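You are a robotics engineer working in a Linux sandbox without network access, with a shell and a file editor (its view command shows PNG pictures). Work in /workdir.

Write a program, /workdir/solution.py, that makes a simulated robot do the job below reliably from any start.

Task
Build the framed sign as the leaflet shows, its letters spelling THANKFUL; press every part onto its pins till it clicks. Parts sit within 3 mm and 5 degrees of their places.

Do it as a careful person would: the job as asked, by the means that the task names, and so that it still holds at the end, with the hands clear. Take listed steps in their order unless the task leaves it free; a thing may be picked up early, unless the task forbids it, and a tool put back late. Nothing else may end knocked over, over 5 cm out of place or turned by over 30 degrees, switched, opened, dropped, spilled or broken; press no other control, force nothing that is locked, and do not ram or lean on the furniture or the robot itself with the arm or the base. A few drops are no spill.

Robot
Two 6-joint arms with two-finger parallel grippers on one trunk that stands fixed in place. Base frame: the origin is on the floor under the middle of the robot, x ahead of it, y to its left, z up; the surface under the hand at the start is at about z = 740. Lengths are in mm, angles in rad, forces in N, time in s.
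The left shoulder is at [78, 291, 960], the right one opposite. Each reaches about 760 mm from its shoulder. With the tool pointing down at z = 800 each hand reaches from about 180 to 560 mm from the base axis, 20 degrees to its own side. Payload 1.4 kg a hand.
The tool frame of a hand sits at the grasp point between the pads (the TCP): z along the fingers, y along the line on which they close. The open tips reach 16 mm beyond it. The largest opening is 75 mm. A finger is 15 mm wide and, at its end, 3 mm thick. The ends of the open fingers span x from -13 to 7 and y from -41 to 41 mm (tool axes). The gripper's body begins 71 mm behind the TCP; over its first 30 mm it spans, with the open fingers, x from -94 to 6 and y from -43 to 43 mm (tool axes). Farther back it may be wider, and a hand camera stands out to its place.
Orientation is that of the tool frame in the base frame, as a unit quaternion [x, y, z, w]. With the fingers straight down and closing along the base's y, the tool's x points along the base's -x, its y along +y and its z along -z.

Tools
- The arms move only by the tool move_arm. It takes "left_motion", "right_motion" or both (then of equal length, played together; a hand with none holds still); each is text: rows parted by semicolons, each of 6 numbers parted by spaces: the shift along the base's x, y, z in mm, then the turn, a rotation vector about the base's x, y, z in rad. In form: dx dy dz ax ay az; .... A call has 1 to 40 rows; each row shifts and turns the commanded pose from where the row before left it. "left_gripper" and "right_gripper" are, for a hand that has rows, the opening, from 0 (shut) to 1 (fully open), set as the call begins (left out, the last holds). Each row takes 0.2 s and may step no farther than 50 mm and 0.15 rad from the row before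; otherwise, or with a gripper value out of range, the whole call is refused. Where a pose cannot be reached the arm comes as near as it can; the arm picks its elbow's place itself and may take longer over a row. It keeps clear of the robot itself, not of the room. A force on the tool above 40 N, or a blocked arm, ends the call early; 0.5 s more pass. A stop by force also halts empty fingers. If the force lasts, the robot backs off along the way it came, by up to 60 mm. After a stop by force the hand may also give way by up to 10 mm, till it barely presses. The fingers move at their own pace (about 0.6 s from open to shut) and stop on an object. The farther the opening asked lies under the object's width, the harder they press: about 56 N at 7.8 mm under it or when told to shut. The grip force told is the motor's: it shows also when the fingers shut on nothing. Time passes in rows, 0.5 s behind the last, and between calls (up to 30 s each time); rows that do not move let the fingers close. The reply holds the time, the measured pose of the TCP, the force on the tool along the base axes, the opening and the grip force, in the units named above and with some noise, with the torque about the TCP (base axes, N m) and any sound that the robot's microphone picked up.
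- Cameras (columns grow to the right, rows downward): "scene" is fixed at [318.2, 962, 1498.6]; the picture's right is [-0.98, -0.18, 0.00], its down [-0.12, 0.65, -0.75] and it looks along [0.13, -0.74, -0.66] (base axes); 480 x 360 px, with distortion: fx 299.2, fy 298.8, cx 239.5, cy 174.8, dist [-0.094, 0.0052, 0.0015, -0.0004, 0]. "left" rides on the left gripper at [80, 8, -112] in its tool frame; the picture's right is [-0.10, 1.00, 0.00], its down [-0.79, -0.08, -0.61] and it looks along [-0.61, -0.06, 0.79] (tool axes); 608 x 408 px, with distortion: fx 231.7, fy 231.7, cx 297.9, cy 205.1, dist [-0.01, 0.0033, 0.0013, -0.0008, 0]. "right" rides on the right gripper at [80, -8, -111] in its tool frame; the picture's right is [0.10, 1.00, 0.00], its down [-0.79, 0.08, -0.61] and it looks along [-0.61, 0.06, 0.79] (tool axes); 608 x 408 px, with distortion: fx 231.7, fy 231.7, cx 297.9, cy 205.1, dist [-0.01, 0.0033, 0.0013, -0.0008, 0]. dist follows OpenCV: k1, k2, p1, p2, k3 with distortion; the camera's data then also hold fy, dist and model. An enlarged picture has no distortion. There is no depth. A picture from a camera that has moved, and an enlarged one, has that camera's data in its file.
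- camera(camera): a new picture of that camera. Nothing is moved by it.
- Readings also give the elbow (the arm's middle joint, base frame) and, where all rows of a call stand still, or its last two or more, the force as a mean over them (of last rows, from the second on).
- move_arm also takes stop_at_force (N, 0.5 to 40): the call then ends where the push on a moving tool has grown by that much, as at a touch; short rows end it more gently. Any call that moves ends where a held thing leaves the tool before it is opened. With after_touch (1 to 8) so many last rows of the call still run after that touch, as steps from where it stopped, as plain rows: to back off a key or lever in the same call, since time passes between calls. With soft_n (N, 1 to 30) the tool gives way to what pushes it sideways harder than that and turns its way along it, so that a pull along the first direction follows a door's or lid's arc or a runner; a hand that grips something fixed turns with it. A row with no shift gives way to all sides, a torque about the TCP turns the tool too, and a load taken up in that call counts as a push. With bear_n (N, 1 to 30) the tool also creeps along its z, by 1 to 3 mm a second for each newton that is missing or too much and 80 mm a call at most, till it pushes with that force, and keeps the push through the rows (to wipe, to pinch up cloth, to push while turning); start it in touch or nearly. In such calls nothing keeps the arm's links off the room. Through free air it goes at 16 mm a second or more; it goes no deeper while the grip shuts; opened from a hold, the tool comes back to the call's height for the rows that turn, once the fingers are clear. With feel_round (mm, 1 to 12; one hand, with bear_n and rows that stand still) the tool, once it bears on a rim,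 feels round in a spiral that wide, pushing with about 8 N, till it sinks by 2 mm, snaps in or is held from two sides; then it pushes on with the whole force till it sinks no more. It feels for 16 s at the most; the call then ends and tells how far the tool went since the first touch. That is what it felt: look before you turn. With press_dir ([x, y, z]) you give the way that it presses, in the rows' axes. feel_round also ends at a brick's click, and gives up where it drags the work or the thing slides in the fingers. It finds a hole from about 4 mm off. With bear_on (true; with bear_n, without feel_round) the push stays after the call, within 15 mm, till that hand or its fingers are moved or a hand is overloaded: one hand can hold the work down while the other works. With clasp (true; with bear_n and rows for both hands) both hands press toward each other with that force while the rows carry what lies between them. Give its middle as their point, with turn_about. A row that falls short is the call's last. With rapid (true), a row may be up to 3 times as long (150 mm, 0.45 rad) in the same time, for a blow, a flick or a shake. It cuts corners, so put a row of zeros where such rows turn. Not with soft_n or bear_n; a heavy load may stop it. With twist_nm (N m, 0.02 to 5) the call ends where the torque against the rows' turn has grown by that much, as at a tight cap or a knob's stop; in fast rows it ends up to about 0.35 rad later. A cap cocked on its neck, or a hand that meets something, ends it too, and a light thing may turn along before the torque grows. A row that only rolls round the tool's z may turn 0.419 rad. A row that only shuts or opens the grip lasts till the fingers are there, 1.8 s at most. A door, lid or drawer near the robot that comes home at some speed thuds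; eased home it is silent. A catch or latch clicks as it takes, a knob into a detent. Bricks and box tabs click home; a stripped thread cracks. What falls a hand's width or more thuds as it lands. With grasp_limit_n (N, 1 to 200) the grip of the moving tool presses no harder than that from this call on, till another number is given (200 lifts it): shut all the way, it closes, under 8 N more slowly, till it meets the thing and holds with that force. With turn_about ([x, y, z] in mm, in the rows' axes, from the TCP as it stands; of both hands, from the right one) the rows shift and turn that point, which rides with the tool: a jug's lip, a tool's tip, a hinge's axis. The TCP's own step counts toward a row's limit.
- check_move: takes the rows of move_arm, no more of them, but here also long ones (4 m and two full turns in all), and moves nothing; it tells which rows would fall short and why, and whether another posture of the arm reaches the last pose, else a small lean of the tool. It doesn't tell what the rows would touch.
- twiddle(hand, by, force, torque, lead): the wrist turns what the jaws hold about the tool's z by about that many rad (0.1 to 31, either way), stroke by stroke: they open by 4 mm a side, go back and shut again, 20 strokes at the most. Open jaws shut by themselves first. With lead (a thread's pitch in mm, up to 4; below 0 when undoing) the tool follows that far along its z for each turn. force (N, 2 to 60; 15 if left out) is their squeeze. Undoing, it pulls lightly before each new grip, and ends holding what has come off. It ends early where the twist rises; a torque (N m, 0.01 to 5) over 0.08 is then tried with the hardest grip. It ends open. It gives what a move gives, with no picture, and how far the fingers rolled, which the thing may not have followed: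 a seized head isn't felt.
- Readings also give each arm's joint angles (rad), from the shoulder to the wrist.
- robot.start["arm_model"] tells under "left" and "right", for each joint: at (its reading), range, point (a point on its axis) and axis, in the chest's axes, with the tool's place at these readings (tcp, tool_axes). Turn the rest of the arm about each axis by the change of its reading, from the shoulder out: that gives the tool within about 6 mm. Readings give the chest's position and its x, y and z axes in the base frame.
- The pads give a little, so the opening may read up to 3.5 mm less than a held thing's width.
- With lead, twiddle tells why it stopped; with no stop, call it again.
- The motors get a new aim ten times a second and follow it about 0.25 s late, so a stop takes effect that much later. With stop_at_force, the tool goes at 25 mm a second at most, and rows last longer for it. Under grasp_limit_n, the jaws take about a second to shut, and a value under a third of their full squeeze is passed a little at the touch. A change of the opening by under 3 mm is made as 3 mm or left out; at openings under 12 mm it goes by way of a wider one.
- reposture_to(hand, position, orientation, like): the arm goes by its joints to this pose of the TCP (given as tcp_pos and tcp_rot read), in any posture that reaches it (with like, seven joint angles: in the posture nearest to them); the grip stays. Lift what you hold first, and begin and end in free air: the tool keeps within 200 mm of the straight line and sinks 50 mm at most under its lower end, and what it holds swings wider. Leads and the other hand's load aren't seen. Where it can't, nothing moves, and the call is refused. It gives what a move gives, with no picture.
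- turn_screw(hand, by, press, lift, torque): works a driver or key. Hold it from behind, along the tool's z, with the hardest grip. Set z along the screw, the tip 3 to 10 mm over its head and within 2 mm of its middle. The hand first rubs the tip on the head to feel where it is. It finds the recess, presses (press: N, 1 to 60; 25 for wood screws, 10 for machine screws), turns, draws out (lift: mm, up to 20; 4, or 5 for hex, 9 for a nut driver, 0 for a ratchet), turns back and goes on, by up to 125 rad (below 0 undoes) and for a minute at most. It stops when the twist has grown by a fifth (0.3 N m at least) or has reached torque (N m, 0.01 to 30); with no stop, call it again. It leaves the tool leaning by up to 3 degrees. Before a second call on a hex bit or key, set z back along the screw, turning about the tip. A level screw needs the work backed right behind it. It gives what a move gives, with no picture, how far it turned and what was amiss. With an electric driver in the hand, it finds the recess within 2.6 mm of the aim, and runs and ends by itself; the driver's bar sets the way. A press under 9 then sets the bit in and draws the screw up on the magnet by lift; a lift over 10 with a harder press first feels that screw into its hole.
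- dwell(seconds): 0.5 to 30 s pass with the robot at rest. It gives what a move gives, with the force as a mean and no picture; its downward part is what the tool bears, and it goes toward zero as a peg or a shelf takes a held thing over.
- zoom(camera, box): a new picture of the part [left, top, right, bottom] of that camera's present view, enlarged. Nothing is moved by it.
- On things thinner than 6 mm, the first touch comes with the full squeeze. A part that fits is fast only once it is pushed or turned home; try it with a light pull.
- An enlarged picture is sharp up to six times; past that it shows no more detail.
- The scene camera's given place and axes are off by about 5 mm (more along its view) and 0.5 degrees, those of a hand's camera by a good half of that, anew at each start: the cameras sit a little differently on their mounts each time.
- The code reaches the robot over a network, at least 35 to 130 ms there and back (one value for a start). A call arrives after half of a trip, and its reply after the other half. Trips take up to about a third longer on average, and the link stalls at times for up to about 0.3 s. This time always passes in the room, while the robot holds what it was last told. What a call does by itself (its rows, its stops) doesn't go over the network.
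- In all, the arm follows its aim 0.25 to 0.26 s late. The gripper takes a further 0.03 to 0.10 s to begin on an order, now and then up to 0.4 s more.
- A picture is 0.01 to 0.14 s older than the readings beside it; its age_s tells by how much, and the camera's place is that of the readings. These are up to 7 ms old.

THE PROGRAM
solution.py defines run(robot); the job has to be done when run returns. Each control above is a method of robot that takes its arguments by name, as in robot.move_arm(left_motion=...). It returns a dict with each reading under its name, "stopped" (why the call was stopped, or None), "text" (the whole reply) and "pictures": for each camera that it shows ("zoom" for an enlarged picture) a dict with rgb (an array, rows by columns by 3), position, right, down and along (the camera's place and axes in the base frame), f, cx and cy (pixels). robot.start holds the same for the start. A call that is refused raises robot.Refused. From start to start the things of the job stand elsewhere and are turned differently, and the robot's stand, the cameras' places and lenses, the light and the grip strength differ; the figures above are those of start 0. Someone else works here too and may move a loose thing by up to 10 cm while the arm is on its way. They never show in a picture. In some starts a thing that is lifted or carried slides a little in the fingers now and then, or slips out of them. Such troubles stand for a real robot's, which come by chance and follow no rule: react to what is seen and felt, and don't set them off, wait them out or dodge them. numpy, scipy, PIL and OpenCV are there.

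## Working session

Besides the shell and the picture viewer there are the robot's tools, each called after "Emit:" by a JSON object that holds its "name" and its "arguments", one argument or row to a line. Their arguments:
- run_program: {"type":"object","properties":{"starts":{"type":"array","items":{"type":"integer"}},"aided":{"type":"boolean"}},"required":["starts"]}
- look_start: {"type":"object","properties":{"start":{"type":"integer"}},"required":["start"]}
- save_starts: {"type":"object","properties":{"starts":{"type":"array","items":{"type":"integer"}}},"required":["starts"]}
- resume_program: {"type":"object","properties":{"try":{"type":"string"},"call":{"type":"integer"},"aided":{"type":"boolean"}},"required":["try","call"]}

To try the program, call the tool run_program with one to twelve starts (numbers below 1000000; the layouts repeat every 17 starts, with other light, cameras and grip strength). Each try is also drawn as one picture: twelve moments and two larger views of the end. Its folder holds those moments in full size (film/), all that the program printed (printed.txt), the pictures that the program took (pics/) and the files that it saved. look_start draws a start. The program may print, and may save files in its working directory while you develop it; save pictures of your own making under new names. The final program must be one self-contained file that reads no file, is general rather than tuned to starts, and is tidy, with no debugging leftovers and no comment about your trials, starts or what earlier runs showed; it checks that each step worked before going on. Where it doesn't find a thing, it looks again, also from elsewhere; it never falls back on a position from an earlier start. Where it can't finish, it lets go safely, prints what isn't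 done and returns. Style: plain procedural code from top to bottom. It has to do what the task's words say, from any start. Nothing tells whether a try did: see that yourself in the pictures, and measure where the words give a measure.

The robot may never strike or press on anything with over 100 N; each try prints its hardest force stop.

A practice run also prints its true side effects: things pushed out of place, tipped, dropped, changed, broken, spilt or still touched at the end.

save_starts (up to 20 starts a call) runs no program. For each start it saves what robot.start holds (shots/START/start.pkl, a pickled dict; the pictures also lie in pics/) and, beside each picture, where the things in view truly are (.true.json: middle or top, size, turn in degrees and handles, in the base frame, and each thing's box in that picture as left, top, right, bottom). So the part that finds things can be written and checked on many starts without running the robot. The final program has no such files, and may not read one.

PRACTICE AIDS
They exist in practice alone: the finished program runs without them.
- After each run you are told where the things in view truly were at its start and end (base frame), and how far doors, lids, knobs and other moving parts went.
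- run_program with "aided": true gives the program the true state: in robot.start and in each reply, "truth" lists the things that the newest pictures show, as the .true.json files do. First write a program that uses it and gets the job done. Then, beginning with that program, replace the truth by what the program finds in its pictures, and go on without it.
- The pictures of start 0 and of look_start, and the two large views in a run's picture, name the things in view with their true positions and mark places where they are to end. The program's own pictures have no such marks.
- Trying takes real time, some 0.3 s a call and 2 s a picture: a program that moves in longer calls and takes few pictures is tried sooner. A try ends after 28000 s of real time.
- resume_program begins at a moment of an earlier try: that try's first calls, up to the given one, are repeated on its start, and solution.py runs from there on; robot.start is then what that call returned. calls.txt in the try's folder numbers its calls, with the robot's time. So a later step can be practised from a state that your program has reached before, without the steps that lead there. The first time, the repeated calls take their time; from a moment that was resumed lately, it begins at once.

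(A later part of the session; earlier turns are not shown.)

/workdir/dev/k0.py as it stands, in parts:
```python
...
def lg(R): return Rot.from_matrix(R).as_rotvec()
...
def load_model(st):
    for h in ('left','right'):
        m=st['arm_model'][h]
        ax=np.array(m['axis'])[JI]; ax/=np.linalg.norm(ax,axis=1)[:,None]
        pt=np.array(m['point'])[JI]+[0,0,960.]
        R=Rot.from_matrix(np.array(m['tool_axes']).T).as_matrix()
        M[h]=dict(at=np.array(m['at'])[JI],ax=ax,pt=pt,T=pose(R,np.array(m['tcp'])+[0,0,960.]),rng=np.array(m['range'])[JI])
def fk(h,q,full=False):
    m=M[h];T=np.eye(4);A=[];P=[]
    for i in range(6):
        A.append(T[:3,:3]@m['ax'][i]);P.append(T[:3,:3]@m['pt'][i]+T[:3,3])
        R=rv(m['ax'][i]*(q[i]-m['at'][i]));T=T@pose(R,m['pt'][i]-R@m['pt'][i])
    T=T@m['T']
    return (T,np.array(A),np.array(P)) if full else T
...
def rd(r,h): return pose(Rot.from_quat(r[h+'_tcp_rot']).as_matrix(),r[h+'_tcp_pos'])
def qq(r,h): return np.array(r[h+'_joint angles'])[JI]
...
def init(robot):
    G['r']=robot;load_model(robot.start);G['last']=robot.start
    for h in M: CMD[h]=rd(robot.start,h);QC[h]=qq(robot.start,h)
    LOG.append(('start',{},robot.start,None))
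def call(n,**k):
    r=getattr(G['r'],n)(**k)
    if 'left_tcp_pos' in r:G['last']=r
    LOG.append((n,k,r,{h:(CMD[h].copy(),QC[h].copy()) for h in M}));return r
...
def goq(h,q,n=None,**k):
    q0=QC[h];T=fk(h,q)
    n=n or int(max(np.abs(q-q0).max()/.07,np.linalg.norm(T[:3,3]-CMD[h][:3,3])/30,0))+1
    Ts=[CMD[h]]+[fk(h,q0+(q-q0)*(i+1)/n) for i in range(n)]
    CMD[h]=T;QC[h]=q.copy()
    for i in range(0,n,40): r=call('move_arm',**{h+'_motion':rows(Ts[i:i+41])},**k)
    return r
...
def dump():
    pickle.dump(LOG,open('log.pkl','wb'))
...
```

Emit:
{"name": "run_program", "arguments": {
  "starts": [4],
  "aided": true
}}

```text
start 4: the program ran to its end; ended at 228 s after 249 calls; force stops 8, the hardest at 74 N; side effects: none; picture: runs/006_start4/film.png
truly, at the start (base frame, mm): sign board middle [514.0, -48.0, 751.0], turned -88.0 degrees; two-pin plank middle [283.0, 355.0, 749.0], turned -93.0 degrees; four-pin plank middle [559.0, 323.0, 749.0], turned -91.0 degrees; word plank middle [670.0, -50.0, 753.0], turned -90.0 degrees; long frame rail middle [397.0, 437.0, 753.0], turned -95.0 degrees; long frame rail middle [470.0, 400.0, 753.0], turned -86.0 degrees; short frame rail middle [560.0, -389.0, 753.0], turned 1.0 degrees; short frame rail middle [742.0, -315.0, 753.0], turned -60.0 degrees; t-shaped letter middle [493.0, -431.0, 745.0], turned -126.0 degrees; h-shaped letter middle [339.0, -644.0, 745.0], turned 67.0 degrees; a-shaped letter middle [319.0, -396.0, 745.0], turned 160.0 degrees; n-shaped letter middle [340.0, -68.0, 745.0], turned -105.0 degrees; k-shaped letter middle [330.0, -218.0, 745.0], turned 80.0 degrees; f-shaped letter middle [402.0, -437.0, 745.0], turned -65.0 degrees; u-shaped letter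 middle [462.0, -315.0, 745.0], turned 61.0 degrees; l-shaped letter middle [310.0, -303.0, 745.0], turned 161.0 degrees
truly, at the end (base frame, mm): sign board middle [514.0, -48.0, 751.0], turned -88.0 degrees; two-pin plank middle [283.0, 355.0, 749.0], turned -93.0 degrees; four-pin plank middle [559.0, 323.0, 749.0], turned -91.0 degrees; word plank middle [670.0, -50.0, 753.0], turned -90.0 degrees; long frame rail middle [397.0, 437.0, 753.0], turned -95.0 degrees; long frame rail middle [470.0, 400.0, 753.0], turned -86.0 degrees; short frame rail middle [357.0, -363.0, 753.0], turned 10.0 degrees; short frame rail middle [742.0, -315.0, 753.0], turned -60.0 degrees; t-shaped letter middle [342.0, -464.0, 745.0], turned -80.0 degrees; a-shaped letter middle [319.0, -396.0, 745.0], turned 160.0 degrees; n-shaped letter middle [340.0, -68.0, 745.0], turned -105.0 degrees; k-shaped letter middle [330.0, -218.0, 745.0], turned 80.0 degrees; f-shaped letter middle [336.0, -420.0, 745.0], turned -160.0 degrees; u-shaped letter middle [322.0, -333.0, 745.0], turned 27.0 degrees; l-shaped letter middle [291.0, -293.0, 745.0], turned 113.0 degrees; olive sprig middle [318.0, 41.0, 745.0], turned -56.0 degrees
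sign board0 20.735116958618164
two-pin plank1 34.80481433868408
four-pin plank2 47.03164482116699
word plank3 -1.1 none
word plank3 1.1 none
word plank3 52.727994203567505
long frame rail4 67.97725248336792
long frame rail5 84.54361462593079
short frame rail6 98.15581202507019
short frame rail7 -1.1 none
short frame rail7 1.1 none
short frame rail7 103.2274661064148
t-shaped letter8 113.03776550292969
h-shaped letter9 119.18808603286743
a-shaped letter10 126.86576819419861
n-shaped letter11 134.3760039806366
k-shaped letter12 139.9808795452118
f-shaped letter13 144.92309188842773
u-shaped letter14 150.78023099899292
l-shaped letter15 157.5362343788147
heart -1.1 none
heart 1.1 none
heart 161.05006647109985
sprigR 170.85787153244019
sprigL 191.78166317939758
```

```bash
cd /workdir; cat > tmp/a1.py <<'E'
import sys; sys.path.insert(0,'dev')
from k0 import *
np.set_printoptions(precision=1,suppress=True,linewidth=200)
L=pickle.load(open('runs/006_start4/log.pkl','rb'))
load_model(L[0][2])
tp=0
for i,(n,k,r,c) in enumerate(L):
    if n!='move_arm':continue
    h='left' if 'left_motion' in k else 'right'
    T,q=c[h]
    R=rd(r,h)
    print(i,h,round(r['t']-tp,1),T[:3,3],R[:3,3]-T[:3,3],np.degrees(lg(R[:3,:3]@T[:3,:3].T)),r['stopped'],[l for l in r['text'].split('\n') if not l.startswith(('left_','right_','chest','t:')) and 'joints allow' not in l]);tp=r['t']
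E
python3 tmp/a1.py | cut -c1-330
```

```text
1 left 6.2 [526.7  20.4 871.2] [0.1 1.3 0.5] [0.2 0.  0.2] None []
8 left 5.7 [498.3 -36.  903.7] [-1.7  1.5 -2.1] [ 0.1  0.6 -0.4] None []
15 left 5.8 [451.2 -78.  871.2] [ 1.1 -0.4  1.2] [-0.4  0.1 -0.5] None []
22 left 8.5 [265.9 374.8 874.3] [-0.7  2.1  0.7] [0.1 0.3 0.2] None []
28 left 4.9 [257.6 348.7 874.3] [-0.3  0.7  0.5] [ 0.1  0.1 -0.4] None []
34 left 5.0 [277.1 329.5 874.3] [0.2 0.7 0.2] [ 0.1  0.1 -0.4] None []
40 left 8.0 [546.  345.8 874.3] [-0.2  0.4  1.3] [-0.1 -0.1  0.1] None []
46 left 5.1 [548.6 322.5 887.5] [-0.4  0.8 -2.1] [-0.   0.3 -0.7] None []
52 left 5.1 [548.2 299.1 874.3] [-0.2  0.6  0.6] [ 0.  -0.  -0.3] None []
58 left 5.7 [589.7  -3.9 892.6] [ 0.2  0.5 -0.7] [-0.   0.3 -0. ] None []
64 left 6.3 [377.2 454.2 878.3] [-0.8  0.1 -2. ] [0.2 0.2 0.2] None []
70 left 5.0 [372.7 427.1 878.3] [0.3 0.1 0.9] [-0.1 -0.2 -0.6] None []
76 left 5.1 [394.8 410.9 878.3] [-0.4  0.7 -0.4] [-0.2  0.1 -0.5] None []
82 left 8.1 [452.9 419.9 878.3] [0.7 0.9 1.2] [ 0.1 -0.   0.4] None []
88 left 5.0 [444.5 393.8 878.3] [0.5 0.9 0.3] [ 0.  -0.  -0.3] None []
94 left 5.0 [464.  374.5 878.3] [-1.7 -0.1 -1.6] [-0.1  0.1 -0.5] None []
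100 right 7.1 [ 561.  -392.2  907. ] [55.6 -9.1 13.3] [ -2.  -13.5   0.4] None []
106 right 2.4 [ 549.8 -387.2  891.5] [52.1 -9.6 -6.9] [ -1.5 -13.5 -58.7] stopped in row 3 (right hand): the force on the tool passed its limit at 40 N (the readings are from after the stop); the commanded pose is now the measured one ['stops so far: 2, the hardest at 40 N', 'stopped in row 3 (right hand): the force on the tool 
112 right 5.2 [ 562.  -386.4  907. ] [ 15.8  -5.4 -60.1] [ 10.6  10.  -74.9] stopped in row 14 (right hand): the force on the tool passed its limit at 40 N (the readings are from after the stop); the commanded pose is now the measured one ['stops so far: 3, the hardest at 40 N', 'stopped in row 14 (right hand): the force on the 
118 right 5.7 [ 672.4 -313.5  873.2] [ 14.5  -4.7 -62.5] [ 35.9  -2.7 -67. ] None ['stops so far: 3, the hardest at 40 N']
124 right 4.7 [ 492.7 -429.3  815.6] [ 67.1  17.7 -51.8] [ -2.2  -3.1 -50.9] None ['right hand out of reach, approached as far as the arm can: row 12 (row 12: joint 6 at its end (1 is at the shoulder); short by 12.0 mm and 0.087 rad)', 'stops so far: 3, the hardest at 40 N']
128 right 4.7 [ 491.4 -430.5  815.6] [ 65.8  15.  -54.4] [  0.9  -3.7 -54.7] None ['stops so far: 3, the hardest at 40 N']
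132 right 4.8 [ 491.8 -432.2  815.6] [ 43.5  20.4 -80.7] [ -0.2   2.7 -89. ] stopped in row 9 (right hand): the force on the tool passed its limit at 74 N (the readings are from after the stop); the commanded pose is now the measured one ['stops so far: 4, the hardest at 74 N', 'stopped in row 9 (right hand): the force on the to
136 right 2.0 [ 339.7 -642.4  815.6] [188.3 227.2 -80. ] [ 3.4  1.5 68.7] None ['right hand out of reach, approached as far as the arm can: row 1 (row 1: joint 3 at its end (1 is at the shoulder); short by 5.0 mm and 0.035 rad)', 'stops so far: 4, the hardest at 74 N']
140 right 5.2 [ 337.9 -642.7  815.6] [208.9 221.1 -62. ] [-0.6 -2.3 65.7] stopped in row 15 (right hand): the arm was blocked; the commanded pose is now the measured one ['stops so far: 5, the hardest at 74 N', 'stopped in row 15 (right hand): the arm was blocked; the commanded pose is now the measured one']
144 right 2.1 [ 337.3 -644.4  815.6] [213.2 220.7 -59.2] [ 0.2 -2.8  7.3] None ['right hand out of reach, approached as far as the arm can: row 2 (row 2: joint 3 at its end (1 is at the shoulder); short by 3.0 mm and 0.052 rad)', 'stops so far: 5, the hardest at 74 N']
148 right 2.9 [ 318.8 -394.3  815.6] [226.6   4.6 -58.6] [-1.7  0.6 89.2] None ['right hand out of reach, approached as far as the arm can: row 5 (row 5: joint 3 at its end (1 is at the shoulder); short by 5.0 mm and 0.035 rad)', 'stops so far: 5, the hardest at 74 N']
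152 right 2.2 [ 317.4 -395.4  815.6] [231.4  10.5 -58.2] [-1.1 -1.  30. ] None ['right hand out of reach, approached as far as the arm can: row 2 (row 2: joint 3, 4 at its end (1 is at the shoulder); short by 3.0 mm and 0.07 rad)', 'stops so far: 5, the hardest at 74 N']
156 right 4.5 [ 317.8 -397.2  815.6] [229.1  13.1 -62. ] [-0.2  4.   8.4] None ['stops so far: 5, the hardest at 74 N']
160 right 2.1 [338.4 -67.3 815.6] [ 224.  -308.7  -56.3] [-0.3  0.8 73.3] None ["right hand out of reach, approached as far as the arm can: row 2 (row 2: the arm can't take that pose from this posture; short by 11.0 mm and 0.035 rad)", 'stops so far: 5, the hardest at 74 N']
164 right 2.1 [338.7 -69.1 815.6] [ 226.  -310.5  -40.6] [-2.9 -0.1 13.2] None ['right hand out of reach, approached as far as the arm can: row 2 (row 2: joint 3, 4 at its end (1 is at the shoulder); short by 3.0 mm and 0.07 rad)', 'stops so far: 5, the hardest at 74 N']
168 right 4.2 [340.4 -69.7 815.6] [ 219.  -315.7  -54.2] [ -4.9   4.6 -25.6] None ['right hand out of reach, approached as far as the arm can: row 12 (row 12: joint 3, 4 at its end (1 is at the shoulder); short by 2.0 mm and 0.07 rad)', 'stops so far: 5, the hardest at 74 N']
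172 right 2.1 [ 328.8 -216.8  815.6] [ 234.4 -167.3  -66. ] [  3.9   3.6 120. ] None ["right hand out of reach, approached as far as the arm can: row 2 (row 2: the arm can't take that pose from this posture; short by 8.0 mm and 0.087 rad)", 'stops so far: 5, the hardest at 74 N']
176 right 2.9 [ 328.4 -218.5  815.6] [ 249.6 -179.4  -36.2] [-4.8  8.6 74.8] stopped in row 7 (right hand): the force on the tool passed its limit at 40 N (the readings are from after the stop); the commanded pose is now the measured one ['stops so far: 6, the hardest at 74 N', 'stopped in row 7 (right hand): the force on the to
180 right 2.0 [ 329.7 -219.7  815.6] [ 252.3 -176.3  -35.4] [-7.5  3.4 12. ] None ['right hand out of reach, approached as far as the arm can: row 1 (row 1: joint 3, 4 at its end (1 is at the shoulder); short by 1.0 mm and 0.07 rad)', 'stops so far: 6, the hardest at 74 N']
184 right 2.0 [ 401.8 -435.3  815.6] [180.   36.4 -35.5] [  3.2  12.  174.3] None ["right hand out of reach, approached as far as the arm can: row 1 (row 1: the arm can't take that pose from this posture; short by 5.0 mm and 0.052 rad)", 'stops so far: 6, the hardest at 74 N']
188 right 2.0 [ 400.4 -436.4  815.6] [179.5  37.6 -36.8] [ -1.8   9.3 111.9] None ['right hand out of reach, approached as far as the arm can: row 1 (row 1: joint 4 at its end (1 is at the shoulder); short by 2.0 mm and 0.052 rad)', 'stops so far: 6, the hardest at 74 N']
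192 right 1.9 [ 400.7 -438.1  815.6] [184.8  39.  -33.2] [-6.4  4.8 49.6] None ['right hand out of reach, approached as far as the arm can: row 1 (row 1: joint 4 at its end (1 is at the shoulder); short by 2.0 mm and 0.052 rad)', 'stops so far: 6, the hardest at 74 N']
196 right 2.1 [ 461.3 -313.5  815.6] [125.9 -82.5 -30.8] [ -0.9  10.3 153.7] None ["right hand out of reach, approached as far as the arm can: row 2 (row 2: the arm can't take that pose from this posture; short by 4.0 mm and 0.052 rad)", 'stops so far: 6, the hardest at 74 N']
200 right 3.2 [ 460.3 -314.9  815.6] [129.3 -78.3 -31.8] [ -0.6   9.9 111.9] None ['right hand out of reach, approached as far as the arm can: row 7 (row 7: joint 6 at its end (1 is at the shoulder); short by 1.0 mm and 0.07 rad)', 'stops so far: 6, the hardest at 74 N']
204 right 1.9 [ 461.2 -316.5  815.6] [128.2 -76.7 -32.1] [-4.9  7.1 49. ] None ['right hand out of reach, approached as far as the arm can: row 1 (row 1: joint 6 at its end (1 is at the shoulder); short by 2.0 mm and 0.07 rad)', 'stops so far: 6, the hardest at 74 N']
208 right 4.1 [ 309.2 -301.5  815.6] [253.7 -80.5   6.7] [-13.1   2.1 136. ] stopped in row 12 (right hand): the force on the tool passed its limit at 48 N (the readings are from after the stop); the commanded pose is now the measured one ['stops so far: 7, the hardest at 74 N', 'stopped in row 12 (right hand): the force on the 
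212 right 4.7 [ 308.3 -303.   815.6] [242.7 -77.1  16.8] [ -9.5  -7.1 112.4] stopped in row 11 (right hand): the arm was blocked; the commanded pose is now the measured one ['right hand out of reach, approached as far as the arm can: row 10 (row 10: joint 6 at its end (1 is at the shoulder); short by 3.0 mm and 0.087 rad)', 'sto
216 right 2.0 [ 309.2 -304.5  815.6] [242.2 -74.7  16.8] [-3.8 -9.8 49.8] None ['right hand out of reach, approached as far as the arm can: row 1 (row 1: joint 6 at its end (1 is at the shoulder); short by 2.0 mm and 0.07 rad)', 'stops so far: 9, the hardest at 74 N']
220 right 3.8 [ 654.4 -483.2  848. ] [ 7.8 90.7  8.6] [-44.2  20.9 101.4] None ["right hand out of reach, approached as far as the arm can: row 7 (row 7: the arm can't take that pose from this posture; short by 18.0 mm and 0.052 rad)", 'stops so far: 9, the hardest at 74 N']
224 right 6.4 [ 395.4 -573.3  815.6] [-26.8  91.3 -50.3] [  9.9 -27.2 111.3] None ['stops so far: 10, the hardest at 74 N']
228 right 4.7 [ 393.7 -573.9  815.6] [-27.5  90.6 -48.1] [ 29.4  -3.6 110.1] None ['stops so far: 10, the hardest at 74 N']
232 right 3.0 [ 393.4 -575.7  815.6] [-32.6  89.7 -47.7] [20.6 16.7 68.8] None ['right hand out of reach, approached as far as the arm can: row 6 (row 6: joint 6 at its end (1 is at the shoulder); short by 2.0 mm and 0.07 rad)', 'stops so far: 10, the hardest at 74 N']
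236 left 7.7 [326.9 176.7 815.6] [-4.2 -0.7 -3.8] [ 0.4  0.1 -0.1] None ['stops so far: 10, the hardest at 74 N']
240 left 4.7 [325.5 175.7 815.6] [-4.2 -1.  -3.1] [ 0.4 -0.1 -0.8] None ['stops so far: 10, the hardest at 74 N']
244 left 4.7 [325.7 174.  815.6] [-5.  -0.5 -3.2] [ 0.1  0.5 -0.7] None ['stops so far: 10, the hardest at 74 N']
248 left 3.9 [317.9 106.8 980.2] [-3.1 -3.8 -2.4] [ 0.1  0.4 -0.1] None ['stops so far: 10, the hardest at 74 N']
249 right 1.7 [ 304.2 -555.   957.4] [-30.2  93.6 -49. ] [25.9  6.2 69.9] None ['stops so far: 10, the hardest at 74 N']
```

View /workdir/runs/006_start4/film.png

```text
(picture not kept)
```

```bash
cd /workdir; cat > tmp/a1.py <<'E'
import sys; sys.path.insert(0,'dev')
from k0 import *
L=pickle.load(open('runs/006_start4/log.pkl','rb'))
load_model(L[0][2])
print(L[0][2]['arm_model']['right'])
print(L[94][2]['text'])
n,k,r,c=L[100]
print(k['right_motion'].replace(';','\n'));print(r['text']);print(c['right'])
print(L[101][2]['text'])
print(L[106][2]['text'])
print(fk('right',qq(r,'right')),rd(r,'right'))
E
python3 tmp/a1.py | grep -v '^left_' | cut -c1-900
```

```text
{'at': [-0.72187, 0.4304, 0.0, 1.38876, 1.31179, 1.57778, -0.71768], 'range': [[-2.58309, 3.01942], [-1.53589, 2.05949], [0.0, 0.0], [0.03491, 3.05433], [-1.53589, 1.53589], [0.03491, 3.10669], [-2.05949, 2.05949]], 'point': [[60.0, -300.0, -40.9], [75.0, -313.2, 0.0], [75.0, -313.2, 0.0], [157.7, -386.0, 239.9], [347.0, -552.6, 237.9], [377.2, -579.3, 164.3], [347.7, -553.6, 128.6]], 'axis': [[0.0, 0.0, 1.0], [0.6608, 0.7506, 0.0], [0.0, 0.0, 0.0], [0.6608, 0.7506, 0.0], [0.6608, 0.7506, 0.0], [-0.7505, 0.6607, -0.0106], [0.0034, -0.0122, -0.9999]], 'slides': [False, False, False, False, False, False, False], 'tcp': [304.2, -555.0, -2.6], 'tool_axes':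 [[-1.0, 0.0041, -0.0034], [0.0042, 0.9999, -0.0122], [0.0034, -0.0122, -0.9999]]}
t: 94.5
right_tcp_pos: [304.1, -555.4, 957.5]
right_tcp_rot: [0.003, 1.0, -0.006, 0.002]
right_force: [0.5, 1.5, 0.0]
right_torque: [0.02, 0.01, -0.01]
right_finger_gap: 75.0
right_finger_force: 0.1
right_joint angles: [-0.723, 0.429, 0.0, 1.389, 1.311, 1.578, -0.717]
right_elbow: [158.2, -386.0, 1200.0]
left joints allow a turn about the tool's z of: [3.142, -0.873]
chest position: [-0.1, -0.2, 959.9]
chest axes: [[1.0, 0.0, 0.0], [0.0, 1.0, 0.0], [0.0, 0.0, 1.0]]
9.64873 2.49876 -0.23430 -0.01034 0.00316 -0.04823
9.98205 2.76402 -0.18820 -0.01092 0.00065 -0.04829
10.10426 3.12540 -0.38077 -0.01110 -0.00034 -0.04831
10.21021 3.48244 -0.57173 -0.01123 -0.00134 -0.04832
10.29966 3.83445 -0.76031 -0.01133 -0.00234 -0.04833
10.37244 4.18079 -0.94576 -0.01139 -0.00334 -0.04833
10.42836 4.52082 -1.12733 -0.01142 -0.00435 -0.04832
10.46729 4.85398 -1.30428 -0.01141 -0.00536 -0.04830
10.48913 5.17970 -1.47590 -0.01136 -0.00637 -0.04827
10.49377 5.49747 -1.64149 -0.01127 -0.00738 -0.04823
10.48116 5.80682 -1.80041 -0.01114 -0.00839 -0.04819
10.45125 6.10730 -1.95201 -0.01098 -0.00939 -0.04814
10.40402 6.39849 -2.09570 -0.01078 -0.01039 -0.04807
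10.33946 6.68001 -2.23095 -0.01054 -0.01138 -0.04800
10.25758 6.95151 -2.35725 -0.01027 -0.01237 -0.04792
10.15841 7.21267 -2.47415 -0.00996 -0.01334 -0.04784
10.04198 7.46318 -2.58126 -0.00962 -0.01431 -0.04774
9.90836 7.70279 -2.67823 -0.00924 -0.01527 -0.04764
9.75763 7.93123 -2.76479 -0.00882 -0.01621 -0.04752
9.58986 8.14828 -2.84071 -0.00837 -0.01715 -0.04740
9.40516 8.35372 -2.90585 -0.00789 -0.01806 -0.04727
9.20367 8.54736 -2.96011 -0.00737 -0.01897 -0.04714
8.98551 8.72900 -3.00347 -0.00682 -0.01985 -0.04699
8.75085 8.89848 -3.03597 -0.00624 -0.02072 -0.04684
8.49987 9.05563 -3.05771 -0.00562 -0.02157 -0.04667
8.23278 9.20027 -3.06888 -0.00498 -0.02241 -0.04650
t: 101.6
right_tcp_pos: [616.6, -401.3, 920.3]
right_tcp_rot: [0.59, 0.775, -0.033, 0.223]
right_force: [-6.2, -0.1, -3.0]
right_torque: [-0.12, -0.8, 0.0]
right_finger_gap: 75.0
right_finger_force: 0.0
right_joint angles: [-0.171, 1.075, 0.0, 0.454, 1.234, 1.829, 1.079]
right_elbow: [308.8, -343.0, 1084.8]
right joints allow a turn about the tool's z of: [0.873, 0.0]
chest position: [-0.1, -0.2, 959.9]
chest axes: [[1.0, 0.0, 0.0], [0.0, 1.0, 0.0], [0.0, 0.0, 1.0]]
(array([[  -0.277,    0.957,    0.086,  560.963],
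       [   0.914,    0.29 ,   -0.283, -392.175],
       [  -0.296,    0.   ,   -0.955,  906.962],
       [   0.   ,    0.   ,    0.   ,    1.   ]]), array([-0.169,  1.083,  0.452,  1.468,  1.838,  1.088]))
t: 102.8
right_tcp_pos: [612.0, -400.2, 896.7]
right_tcp_rot: [0.589, 0.781, -0.042, 0.203]
right_force: [0.7, 0.1, -0.6]
right_mean force: [-18.82, 2.34, -8.1]
right_torque: [0.03, -0.08, 0.0]
right_finger_gap: 75.0
right_finger_force: 0.0
right_joint angles: [-0.171, 1.094, 0.0, 0.503, 1.213, 1.829, 1.079]
right_elbow: [311.0, -343.1, 1081.1]
chest position: [-0.1, -0.2, 959.9]
chest axes: [[1.0, 0.0, 0.0], [0.0, 1.0, 0.0], [0.0, 0.0, 1.0]]
stops so far: 1, the hardest at 40 N
stopped (right hand): the force on the tool passed its limit at 40 N (the readings are from after the stop); the commanded pose is now the measured one
t: 104.0
right_tcp_pos: [601.9, -396.8, 884.6]
right_tcp_rot: [0.561, 0.808, -0.045, 0.174]
right_force: [2.2, -0.5, -0.3]
right_torque: [0.0, 0.04, 0.02]
right_finger_gap: 75.0
right_finger_force: 0.0
right_joint angles: [-0.175, 1.114, 0.0, 0.499, 1.243, 1.796, 1.005]
right_elbow: [313.1, -345.1, 1076.0]
right joints allow a turn about the tool's z of: [1.047, 0.0]
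chest position: [-0.1, -0.2, 959.9]
chest axes: [[1.0, 0.0, 0.0], [0.0, 1.0, 0.0], [0.0, 0.0, 1.0]]
stops so far: 2, the hardest at 40 N
stopped in row 3 (right hand): the force on the tool passed its limit at 40 N (the readings are from after the stop); the commanded pose is now the measured one
[[  -0.205    0.929    0.309  616.516]
 [   0.9      0.303   -0.312 -401.17 ]
 [  -0.384    0.214   -0.898  920.708]
 [   0.       0.       0.       1.   ]] [[  -0.204    0.93     0.307  616.6  ]
 [   0.9      0.301   -0.314 -401.3  ]
 [  -0.385    0.212   -0.898  920.3  ]
 [   0.       0.       0.       1.   ]]
```

```bash
cd /workdir; ls runs/006_start4/film; cat > tmp/a1.py <<'E'
import sys; sys.path.insert(0,'dev')
from k0 import *
np.set_printoptions(precision=2)
L=pickle.load(open('runs/006_start4/log.pkl','rb'))
load_model(L[0][2])
for i,(n,k,r,c) in enumerate(L):
    if n!='move_arm':continue
    h='left' if 'left_motion' in k else 'right'
    print(i,h,qq(r,h),r[h+'_tcp_pos'],r[h+'_force'],r[h+'_torque'],(r['stopped'] or '')[:70])
E
python3 tmp/a1.py | head -36; python3 -c "
import cv2,glob,numpy as np
f=sorted(glob.glob('runs/006_start4/film/*'))
a=cv2.imread(f[6]);print(a.shape)
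h,w=a.shape[:2]
a=cv2.resize(a[:h//2,w//4:3*w//4],None,fx=3,fy=3,interpolation=cv2.INTER_CUBIC)
cv2.imwrite('tmp/x.png',a)"
```

```text
00_0s.png
01_18s.png
02_37s.png
03_49s.png
04_66s.png
05_84s.png
06_102s.png
07_124s.png
08_148s.png
09_165s.png
10_197s.png
11_228s.png
1 left [ 0.44  1.22  0.37  1.38  1.   -1.26] [526.8, 21.7, 871.7] [-3.0, 0.6, 0.5] [0.01, -0.02, 0.02] 
8 left [ 0.65  0.96  0.74  1.    1.56 -0.01] [496.6, -34.5, 901.6] [-0.9, -0.7, -1.2] [-0.01, 0.0, -0.02] 
15 left [0.87 1.2  0.39 1.36 2.14 1.25] [452.3, -78.4, 872.4] [-1.1, 2.1, -0.2] [-0.01, 0.0, -0.03] 
22 left [-0.18 -0.03  2.29  0.89  1.58 -1.03] [265.2, 376.9, 875.0] [1.3, 0.2, 0.2] [0.0, 0.0, 0.01] 
28 left [-0.24  0.    2.26  0.89  1.57 -0.01] [257.3, 349.4, 874.8] [0.0, 0.2, 0.1] [-0.03, 0.0, 0.0] 
34 left [-0.31 -0.03  2.29  0.88  1.57  1.03] [277.3, 330.2, 874.5] [0.9, 1.7, 0.4] [0.0, 0.01, -0.01] 
40 left [-0.02  1.14  0.49  1.51  1.57 -1.07] [545.8, 346.2, 875.6] [-4.9, -0.4, -0.2] [-0.01, -0.02, 0.06] 
46 left [-0.05  1.04  0.63  1.33  1.57 -0.01] [548.2, 323.3, 885.4] [3.1, -1.0, 0.5] [0.05, -0.04, -0.02] 
52 left [-0.08  1.13  0.5   1.5   1.57  1.06] [548.0, 299.7, 874.9] [2.4, 0.3, 0.0] [0.01, 0.01, 0.0] 
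58 left [0.52 1.25 0.27 1.02 1.57 0.  ] [589.9, -3.4, 891.9] [0.7, 0.1, 0.1] [0.02, 0.01, 0.02] 
64 left [-0.34  0.44  1.7   1.    1.58 -1.05] [376.4, 454.3, 876.3] [3.0, 0.7, 0.1] [0.02, -0.03, -0.01] 
70 left [-0.39  0.47  1.64  1.02  1.57 -0.01] [373.0, 427.2, 879.2] [-1.3, -0.9, -0.2] [-0.03, -0.01, -0.01] 
76 left [-0.43  0.45  1.68  1.01  1.57  1.04] [394.4, 411.6, 877.9] [-0.9, -0.3, -0.1] [0.0, 0.0, -0.02] 
82 left [-0.2   0.67  1.33  1.14  1.57 -1.06] [453.6, 420.8, 879.5] [-0.9, 0.4, 0.3] [0.03, -0.01, 0.04] 
88 left [-0.24  0.71  1.27  1.16  1.57 -0.01] [445.0, 394.7, 878.6] [-2.9, -0.3, -0.8] [-0.01, -0.03, -0.01] 
94 left [-0.28  0.66  1.35  1.13  1.57  1.05] [462.3, 374.4, 876.7] [3.6, 0.7, 0.9] [-0.01, 0.02, -0.03] 
100 right [-0.17  1.07  0.45  1.23  1.83  1.08] [616.6, -401.3, 920.3] [-6.2, -0.1, -3.0] [-0.12, -0.8, 0.0] 
106 right [-0.17  1.11  0.5   1.24  1.8   1.  ] [601.9, -396.8, 884.6] [2.2, -0.5, -0.3] [0.0, 0.04, 0.02] stopped in row 3 (right hand): the force on the tool passed its limit 
112 right [-0.25  1.18  0.52  1.22  1.4   0.19] [577.8, -391.8, 846.9] [-0.2, 0.9, 0.9] [0.0, 0.0, -0.02] stopped in row 14 (right hand): the force on the tool passed its limit
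118 right [-0.07  1.15  0.82  0.61  1.67  1.28] [686.9, -318.2, 810.7] [3.3, -0.5, -0.3] [0.03, 0.05, 0.04] 
124 right [-0.28  1.03  1.15  0.91  1.62  2.  ] [559.8, -411.6, 763.8] [4.3, -1.7, 1.6] [0.01, 0.17, 0.07] 
128 right [-0.3   1.25  0.73  1.1   1.57  0.95] [557.2, -415.5, 761.2] [-1.5, 0.1, 0.1] [-0.05, 0.0, 0.01] 
132 right [-0.28  1.54  0.26  1.38  1.55  0.47] [535.3, -411.8, 734.9] [-4.4, 1.4, 2.2] [-0.14, 0.07, 0.05] stopped in row 9 (right hand): the force on the tool passed its limit 
136 right [-0.29  1.63  0.07  1.5   1.55  0.5 ] [528.0, -415.2, 735.6] [21.3, -5.7, -1.4] [0.02, 0.04, 0.01] 
140 right [-0.21  1.59  0.05  1.46  1.55 -0.47] [546.8, -421.6, 753.6] [1.0, 0.0, 0.8] [-0.01, -0.01, 0.0] stopped in row 15 (right hand): the arm was blocked; the commanded pos
144 right [-0.21  1.6   0.03  1.47  1.55 -0.55] [550.5, -423.7, 756.4] [0.3, 1.1, 9.2] [-0.33, -0.17, 0.06] 
148 right [-0.15  1.6   0.03  1.5   1.59 -0.26] [545.4, -389.7, 757.0] [-2.3, -3.7, 4.4] [0.13, 0.03, -0.03] 
152 right [-0.14  1.59  0.04  1.49  1.58 -0.31] [548.8, -384.9, 757.4] [-1.1, -2.8, 7.0] [0.28, -0.01, -0.09] 
156 right [-0.09  1.59  0.07  1.55  1.58 -0.98] [546.9, -384.1, 753.6] [-3.5, -0.3, -0.6] [-0.04, 0.03, -0.07] 
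160 right [-0.07  1.56  0.1   1.48  1.58 -0.95] [562.4, -376.0, 759.3] [-1.3, -0.9, 4.4] [-0.15, -0.16, 0.02] 
164 right [-0.07  1.57  0.02  1.54  1.62 -0.99] [564.7, -379.6, 775.0] [1.1, 2.9, 23.0] [-0.39, -0.56, 0.01] 
168 right [-0.06  1.59  0.05  1.59  1.64 -1.4 ] [559.4, -385.4, 761.4] [-4.8, -1.6, 13.9] [-0.1, -0.35, -0.09] 
172 right [-0.07  1.57  0.13  1.52  1.59 -1.36] [563.2, -384.1, 749.6] [-2.1, 0.2, -1.7] [-0.01, 0.04, -0.02] 
176 right [-0.06  1.55  0.07  1.57  1.72 -1.66] [578.0, -397.9, 779.4] [-2.2, 1.3, -1.4] [-0.03, 0.04, 0.0] stopped in row 7 (right hand): the force on the tool passed its limit 
180 right [-0.06  1.55  0.07  1.56  1.71 -1.66] [582.0, -396.0, 780.2] [-2.0, 1.1, -0.7] [-0.02, 0.05, 0.0] 
184 right [-0.06  1.54  0.1   1.54  1.71 -1.63] [581.8, -398.9, 780.1] [-4.1, 0.3, -2.1] [-0.04, 0.05, -0.02] 
(400, 640, 3)
```

View /workdir/tmp/x.png

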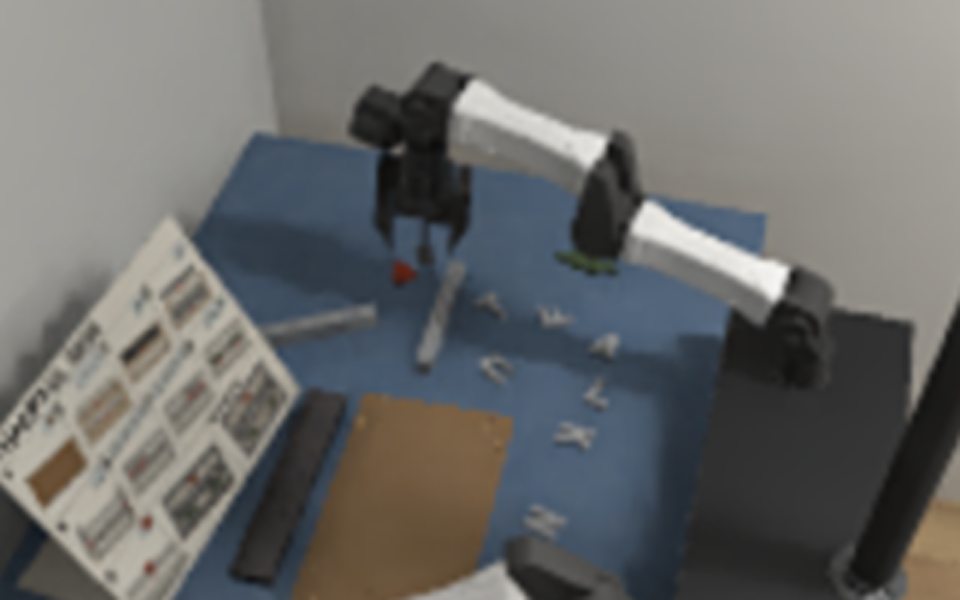

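```bash
cd /workdir; cat > dev/e3.py <<'E'
def show(h,r):
    print(r['t'],QC[h],qq(r,h)-QC[h],np.array(r[h+'_tcp_pos'])-CMD[h][:3,3],r[h+'_force'],r[h+'_torque'],[l for l in r['text'].split('\n') if not l.startswith(('left_','right_','chest','t:','stops so')) and 'joints allow' not in l])
    if r['stopped']: CMD[h]=rd(r,h);QC[h]=qq(r,h)
def run(robot):
    init(robot);t0=time.time()
    h='right'
    q0=QC[h].copy();q1=np.array([-0.169,  1.083,  0.452,  1.468,  1.838,  1.088])
    for i in range(1,14):
        show(h,goq(h,q0+(q1-q0)*i/13))
    show(h,call('dwell',seconds=2))
    show(h,goq(h,q0))
    show(h,goq(h,q1))
    show(h,call('dwell',seconds=2))
    dump()
E
cat dev/k0.py dev/e3.py > solution.py
```

```text
(no output)
```

Emit:
{"name": "run_program", "arguments": {
  "starts": [4]
}}

```text
start 4: the program ran to its end; ended at 26 s after 17 calls; force stops 2, the hardest at 40 N; side effects: none; picture: runs/007_start4/film.png
truly, at the start (base frame, mm): sign board middle [514.0, -48.0, 751.0], turned -88.0 degrees; two-pin plank middle [283.0, 355.0, 749.0], turned -93.0 degrees; four-pin plank middle [559.0, 323.0, 749.0], turned -91.0 degrees; word plank middle [670.0, -50.0, 753.0], turned -90.0 degrees; long frame rail middle [397.0, 437.0, 753.0], turned -95.0 degrees; long frame rail middle [470.0, 400.0, 753.0], turned -86.0 degrees; short frame rail middle [560.0, -389.0, 753.0], turned 1.0 degrees; short frame rail middle [742.0, -315.0, 753.0], turned -60.0 degrees; t-shaped letter middle [493.0, -431.0, 745.0], turned -126.0 degrees; h-shaped letter middle [339.0, -644.0, 745.0], turned 67.0 degrees; a-shaped letter middle [319.0, -396.0, 745.0], turned 160.0 degrees; n-shaped letter middle [340.0, -68.0, 745.0], turned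 -105.0 degrees; k-shaped letter middle [330.0, -218.0, 745.0], turned 80.0 degrees; f-shaped letter middle [402.0, -437.0, 745.0], turned -65.0 degrees; u-shaped letter middle [462.0, -315.0, 745.0], turned 61.0 degrees; l-shaped letter middle [310.0, -303.0, 745.0], turned 161.0 degrees
truly, at the end (base frame, mm): sign board middle [514.0, -48.0, 751.0], turned -88.0 degrees; two-pin plank middle [283.0, 355.0, 749.0], turned -93.0 degrees; four-pin plank middle [559.0, 323.0, 749.0], turned -91.0 degrees; word plank middle [670.0, -50.0, 753.0], turned -90.0 degrees; long frame rail middle [397.0, 437.0, 753.0], turned -95.0 degrees; long frame rail middle [470.0, 400.0, 753.0], turned -86.0 degrees; short frame rail middle [560.0, -389.0, 753.0], turned 1.0 degrees; short frame rail middle [742.0, -315.0, 753.0], turned -60.0 degrees; t-shaped letter middle [493.0, -431.0, 745.0], turned -126.0 degrees; h-shaped letter middle [339.0, -644.0, 745.0], turned 67.0 degrees; a-shaped letter middle [319.0, -396.0, 745.0], turned 160.0 degrees; n-shaped letter middle [340.0, -68.0, 745.0], turned -105.0 degrees; k-shaped letter middle [330.0, -218.0, 745.0], turned 80.0 degrees; f-shaped letter middle [402.0, -437.0, 745.0], turned -65.0 degrees; u-shaped letter middle [462.0, -315.0, 745.0], turned 61.0 degrees; l-shaped letter middle [310.0, -303.0, 745.0], turned 161.0 degrees
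53  0.632  1.101  1.36   1.658 -0.162] [-0.002  0.    -0.001 -0.006 -0.009 -0.007] [ 1.32  -0.491  0.147] [-3.0, 1.5, -1.6] [0.02, -0.04, 0.02] []
5.0 [-0.51   0.682  1.029  1.372  1.678 -0.023] [-0.003 -0.007  0.011 -0.011 -0.008 -0.01 ] [-0.078 -0.281 -0.255] [-3.8, 1.4, -0.8] [-0.01, -0.04, 0.04] []
6.0 [-0.467  0.732  0.957  1.384  1.698  0.116] [ 0.001 -0.011  0.015 -0.009 -0.003 -0.003] [-0.724  1.29   0.777] [-3.4, 0.5, -0.7] [0.04, -0.02, 0.03] []
6.9 [-0.425  0.782  0.884  1.396  1.718  0.255] [-0.001 -0.016  0.027 -0.017 -0.009 -0.007] [-0.781  1.194 -0.318] [-2.0, 2.1, -1.5] [0.03, -0.01, 0.01] []
7.9 [-0.382  0.832  0.812  1.408  1.738  0.394] [ 0.    -0.006  0.014 -0.015 -0.005 -0.005] [ 1.091  0.41  -0.111] [-5.4, 1.2, -1.7] [0.04, -0.02, 0.01] []
8.8 [-0.339  0.882  0.74   1.42   1.758  0.533] [-0.003 -0.016  0.03  -0.038 -0.006 -0.009] [ 3.229 -1.878  0.024] [-4.3, 1.6, -1.0] [-0.06, -0.07, 0.01] []
9.9 [-0.297  0.933  0.668  1.432  1.778  0.671] [-0.001 -0.011  0.016 -0.071 -0.008 -0.008] [14.072 -3.682  1.303] [1.6, -0.4, 0.0] [-0.08, -0.19, 0.02] []
10.9 [-0.254  0.983  0.596  1.444  1.798  0.81 ] [ 0.001 -0.009  0.022 -0.107 -0.004 -0.004] [21.954 -4.109 -0.659] [2.5, -0.4, -0.5] [-0.05, -0.33, 0.03] []
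11.8 [-0.212  1.033  0.524  1.456  1.818  0.949] [-0.001 -0.01   0.021 -0.159 -0.008 -0.008] [34.91  -7.065  3.251] [-6.2, -0.1, -2.6] [-0.12, -0.49, 0.0] []
12.8 [-0.169  1.083  0.452  1.468  1.838  1.088] [ 0.001 -0.011  0.042 -0.222 -0.004 -0.004] [46.372 -6.851  2.147] [-21.2, 3.0, -9.5] [-0.09, -0.76, 0.02] []
13.5 [-0.169  1.083  0.452  1.468  1.838  1.088] [ 0.001  0.008  0.051 -0.238 -0.004 -0.006] [47.272 -6.651 -9.753] [-12.1, 2.3, -5.1] [-0.02, -0.04, 0.02] ['stopped (right hand): the force on the tool passed its limit at 40 N (the readings are from after the stop); the commanded pose is now the measured one']
19.3 [-0.723  0.431  1.389  1.312  1.578 -0.717] [ 0.002 -0.024  0.019  0.002  0.015  0.008] [-5.205  2.4    3.84 ] [2.1, -0.8, 0.6] [0.04, 0.04, 0.0] []
25.2 [-0.169  1.083  0.452  1.468  1.838  1.088] [-0.002 -0.004  0.007 -0.229  0.    -0.001] [ 53.572 -10.551   9.647] [-0.1, -0.6, -3.5] [-0.16, -0.83, 0.03] []
26.1 [-0.169  1.083  0.452  1.468  1.838  1.088] [-0.002  0.001  0.04  -0.264  0.    -0.002] [ 55.672 -11.051  -0.953] [2.6, 0.1, -0.3] [0.02, 0.01, -0.01] ['stopped (right hand): the force on the tool passed its limit at 40 N (the readings are from after the stop); the commanded pose is now the measured one']
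```

```bash
cd /workdir; cat > dev/e3.py <<'E'
def show(h,r):
    print(h[0],QC[h],'e',qq(r,h)-QC[h],r[h+'_force'],r[h+'_torque'],'STOP' if r['stopped'] else '', 'OOR' if 'out of reach' in r['text'] else '')
    if r['stopped'] or 'out of reach' in r['text']: CMD[h]=rd(r,h);QC[h]=qq(r,h)
def run(robot):
    init(robot);t0=time.time()
    np.set_printoptions(precision=2)
    for h in ('right','left'):
      for q in ([-.17,.5,1.1,1.45,1.57,0],[-.17,.5,1.1,1.45,1.84,0],[-.17,.5,1.1,1.45,1.84,1.09],[-.17,.5,1.1,1.45,1.57,1.09],[-.17,.5,1.1,1.45,1.3,1.09],[-.17,.5,1.1,1.45,1.3,-1.09],[-.17,.5,1.1,1.45,1.84,-1.09],[-.17,.9,.7,1.45,1.57,0],[-.17,1.08,.45,1.45,1.57,0],[-.17,1.08,.45,1.45,1.84,0],[-.17,1.08,.45,1.45,1.84,1.09],[-.17,1.08,.45,1.1,1.84,1.09],[-.17,.5,1.1,1.2,1.57,0]):
        show(h,goq(h,np.array(q)))
    dump()
E
cat dev/k0.py dev/e3.py > solution.py
```

```text
(no output)
```

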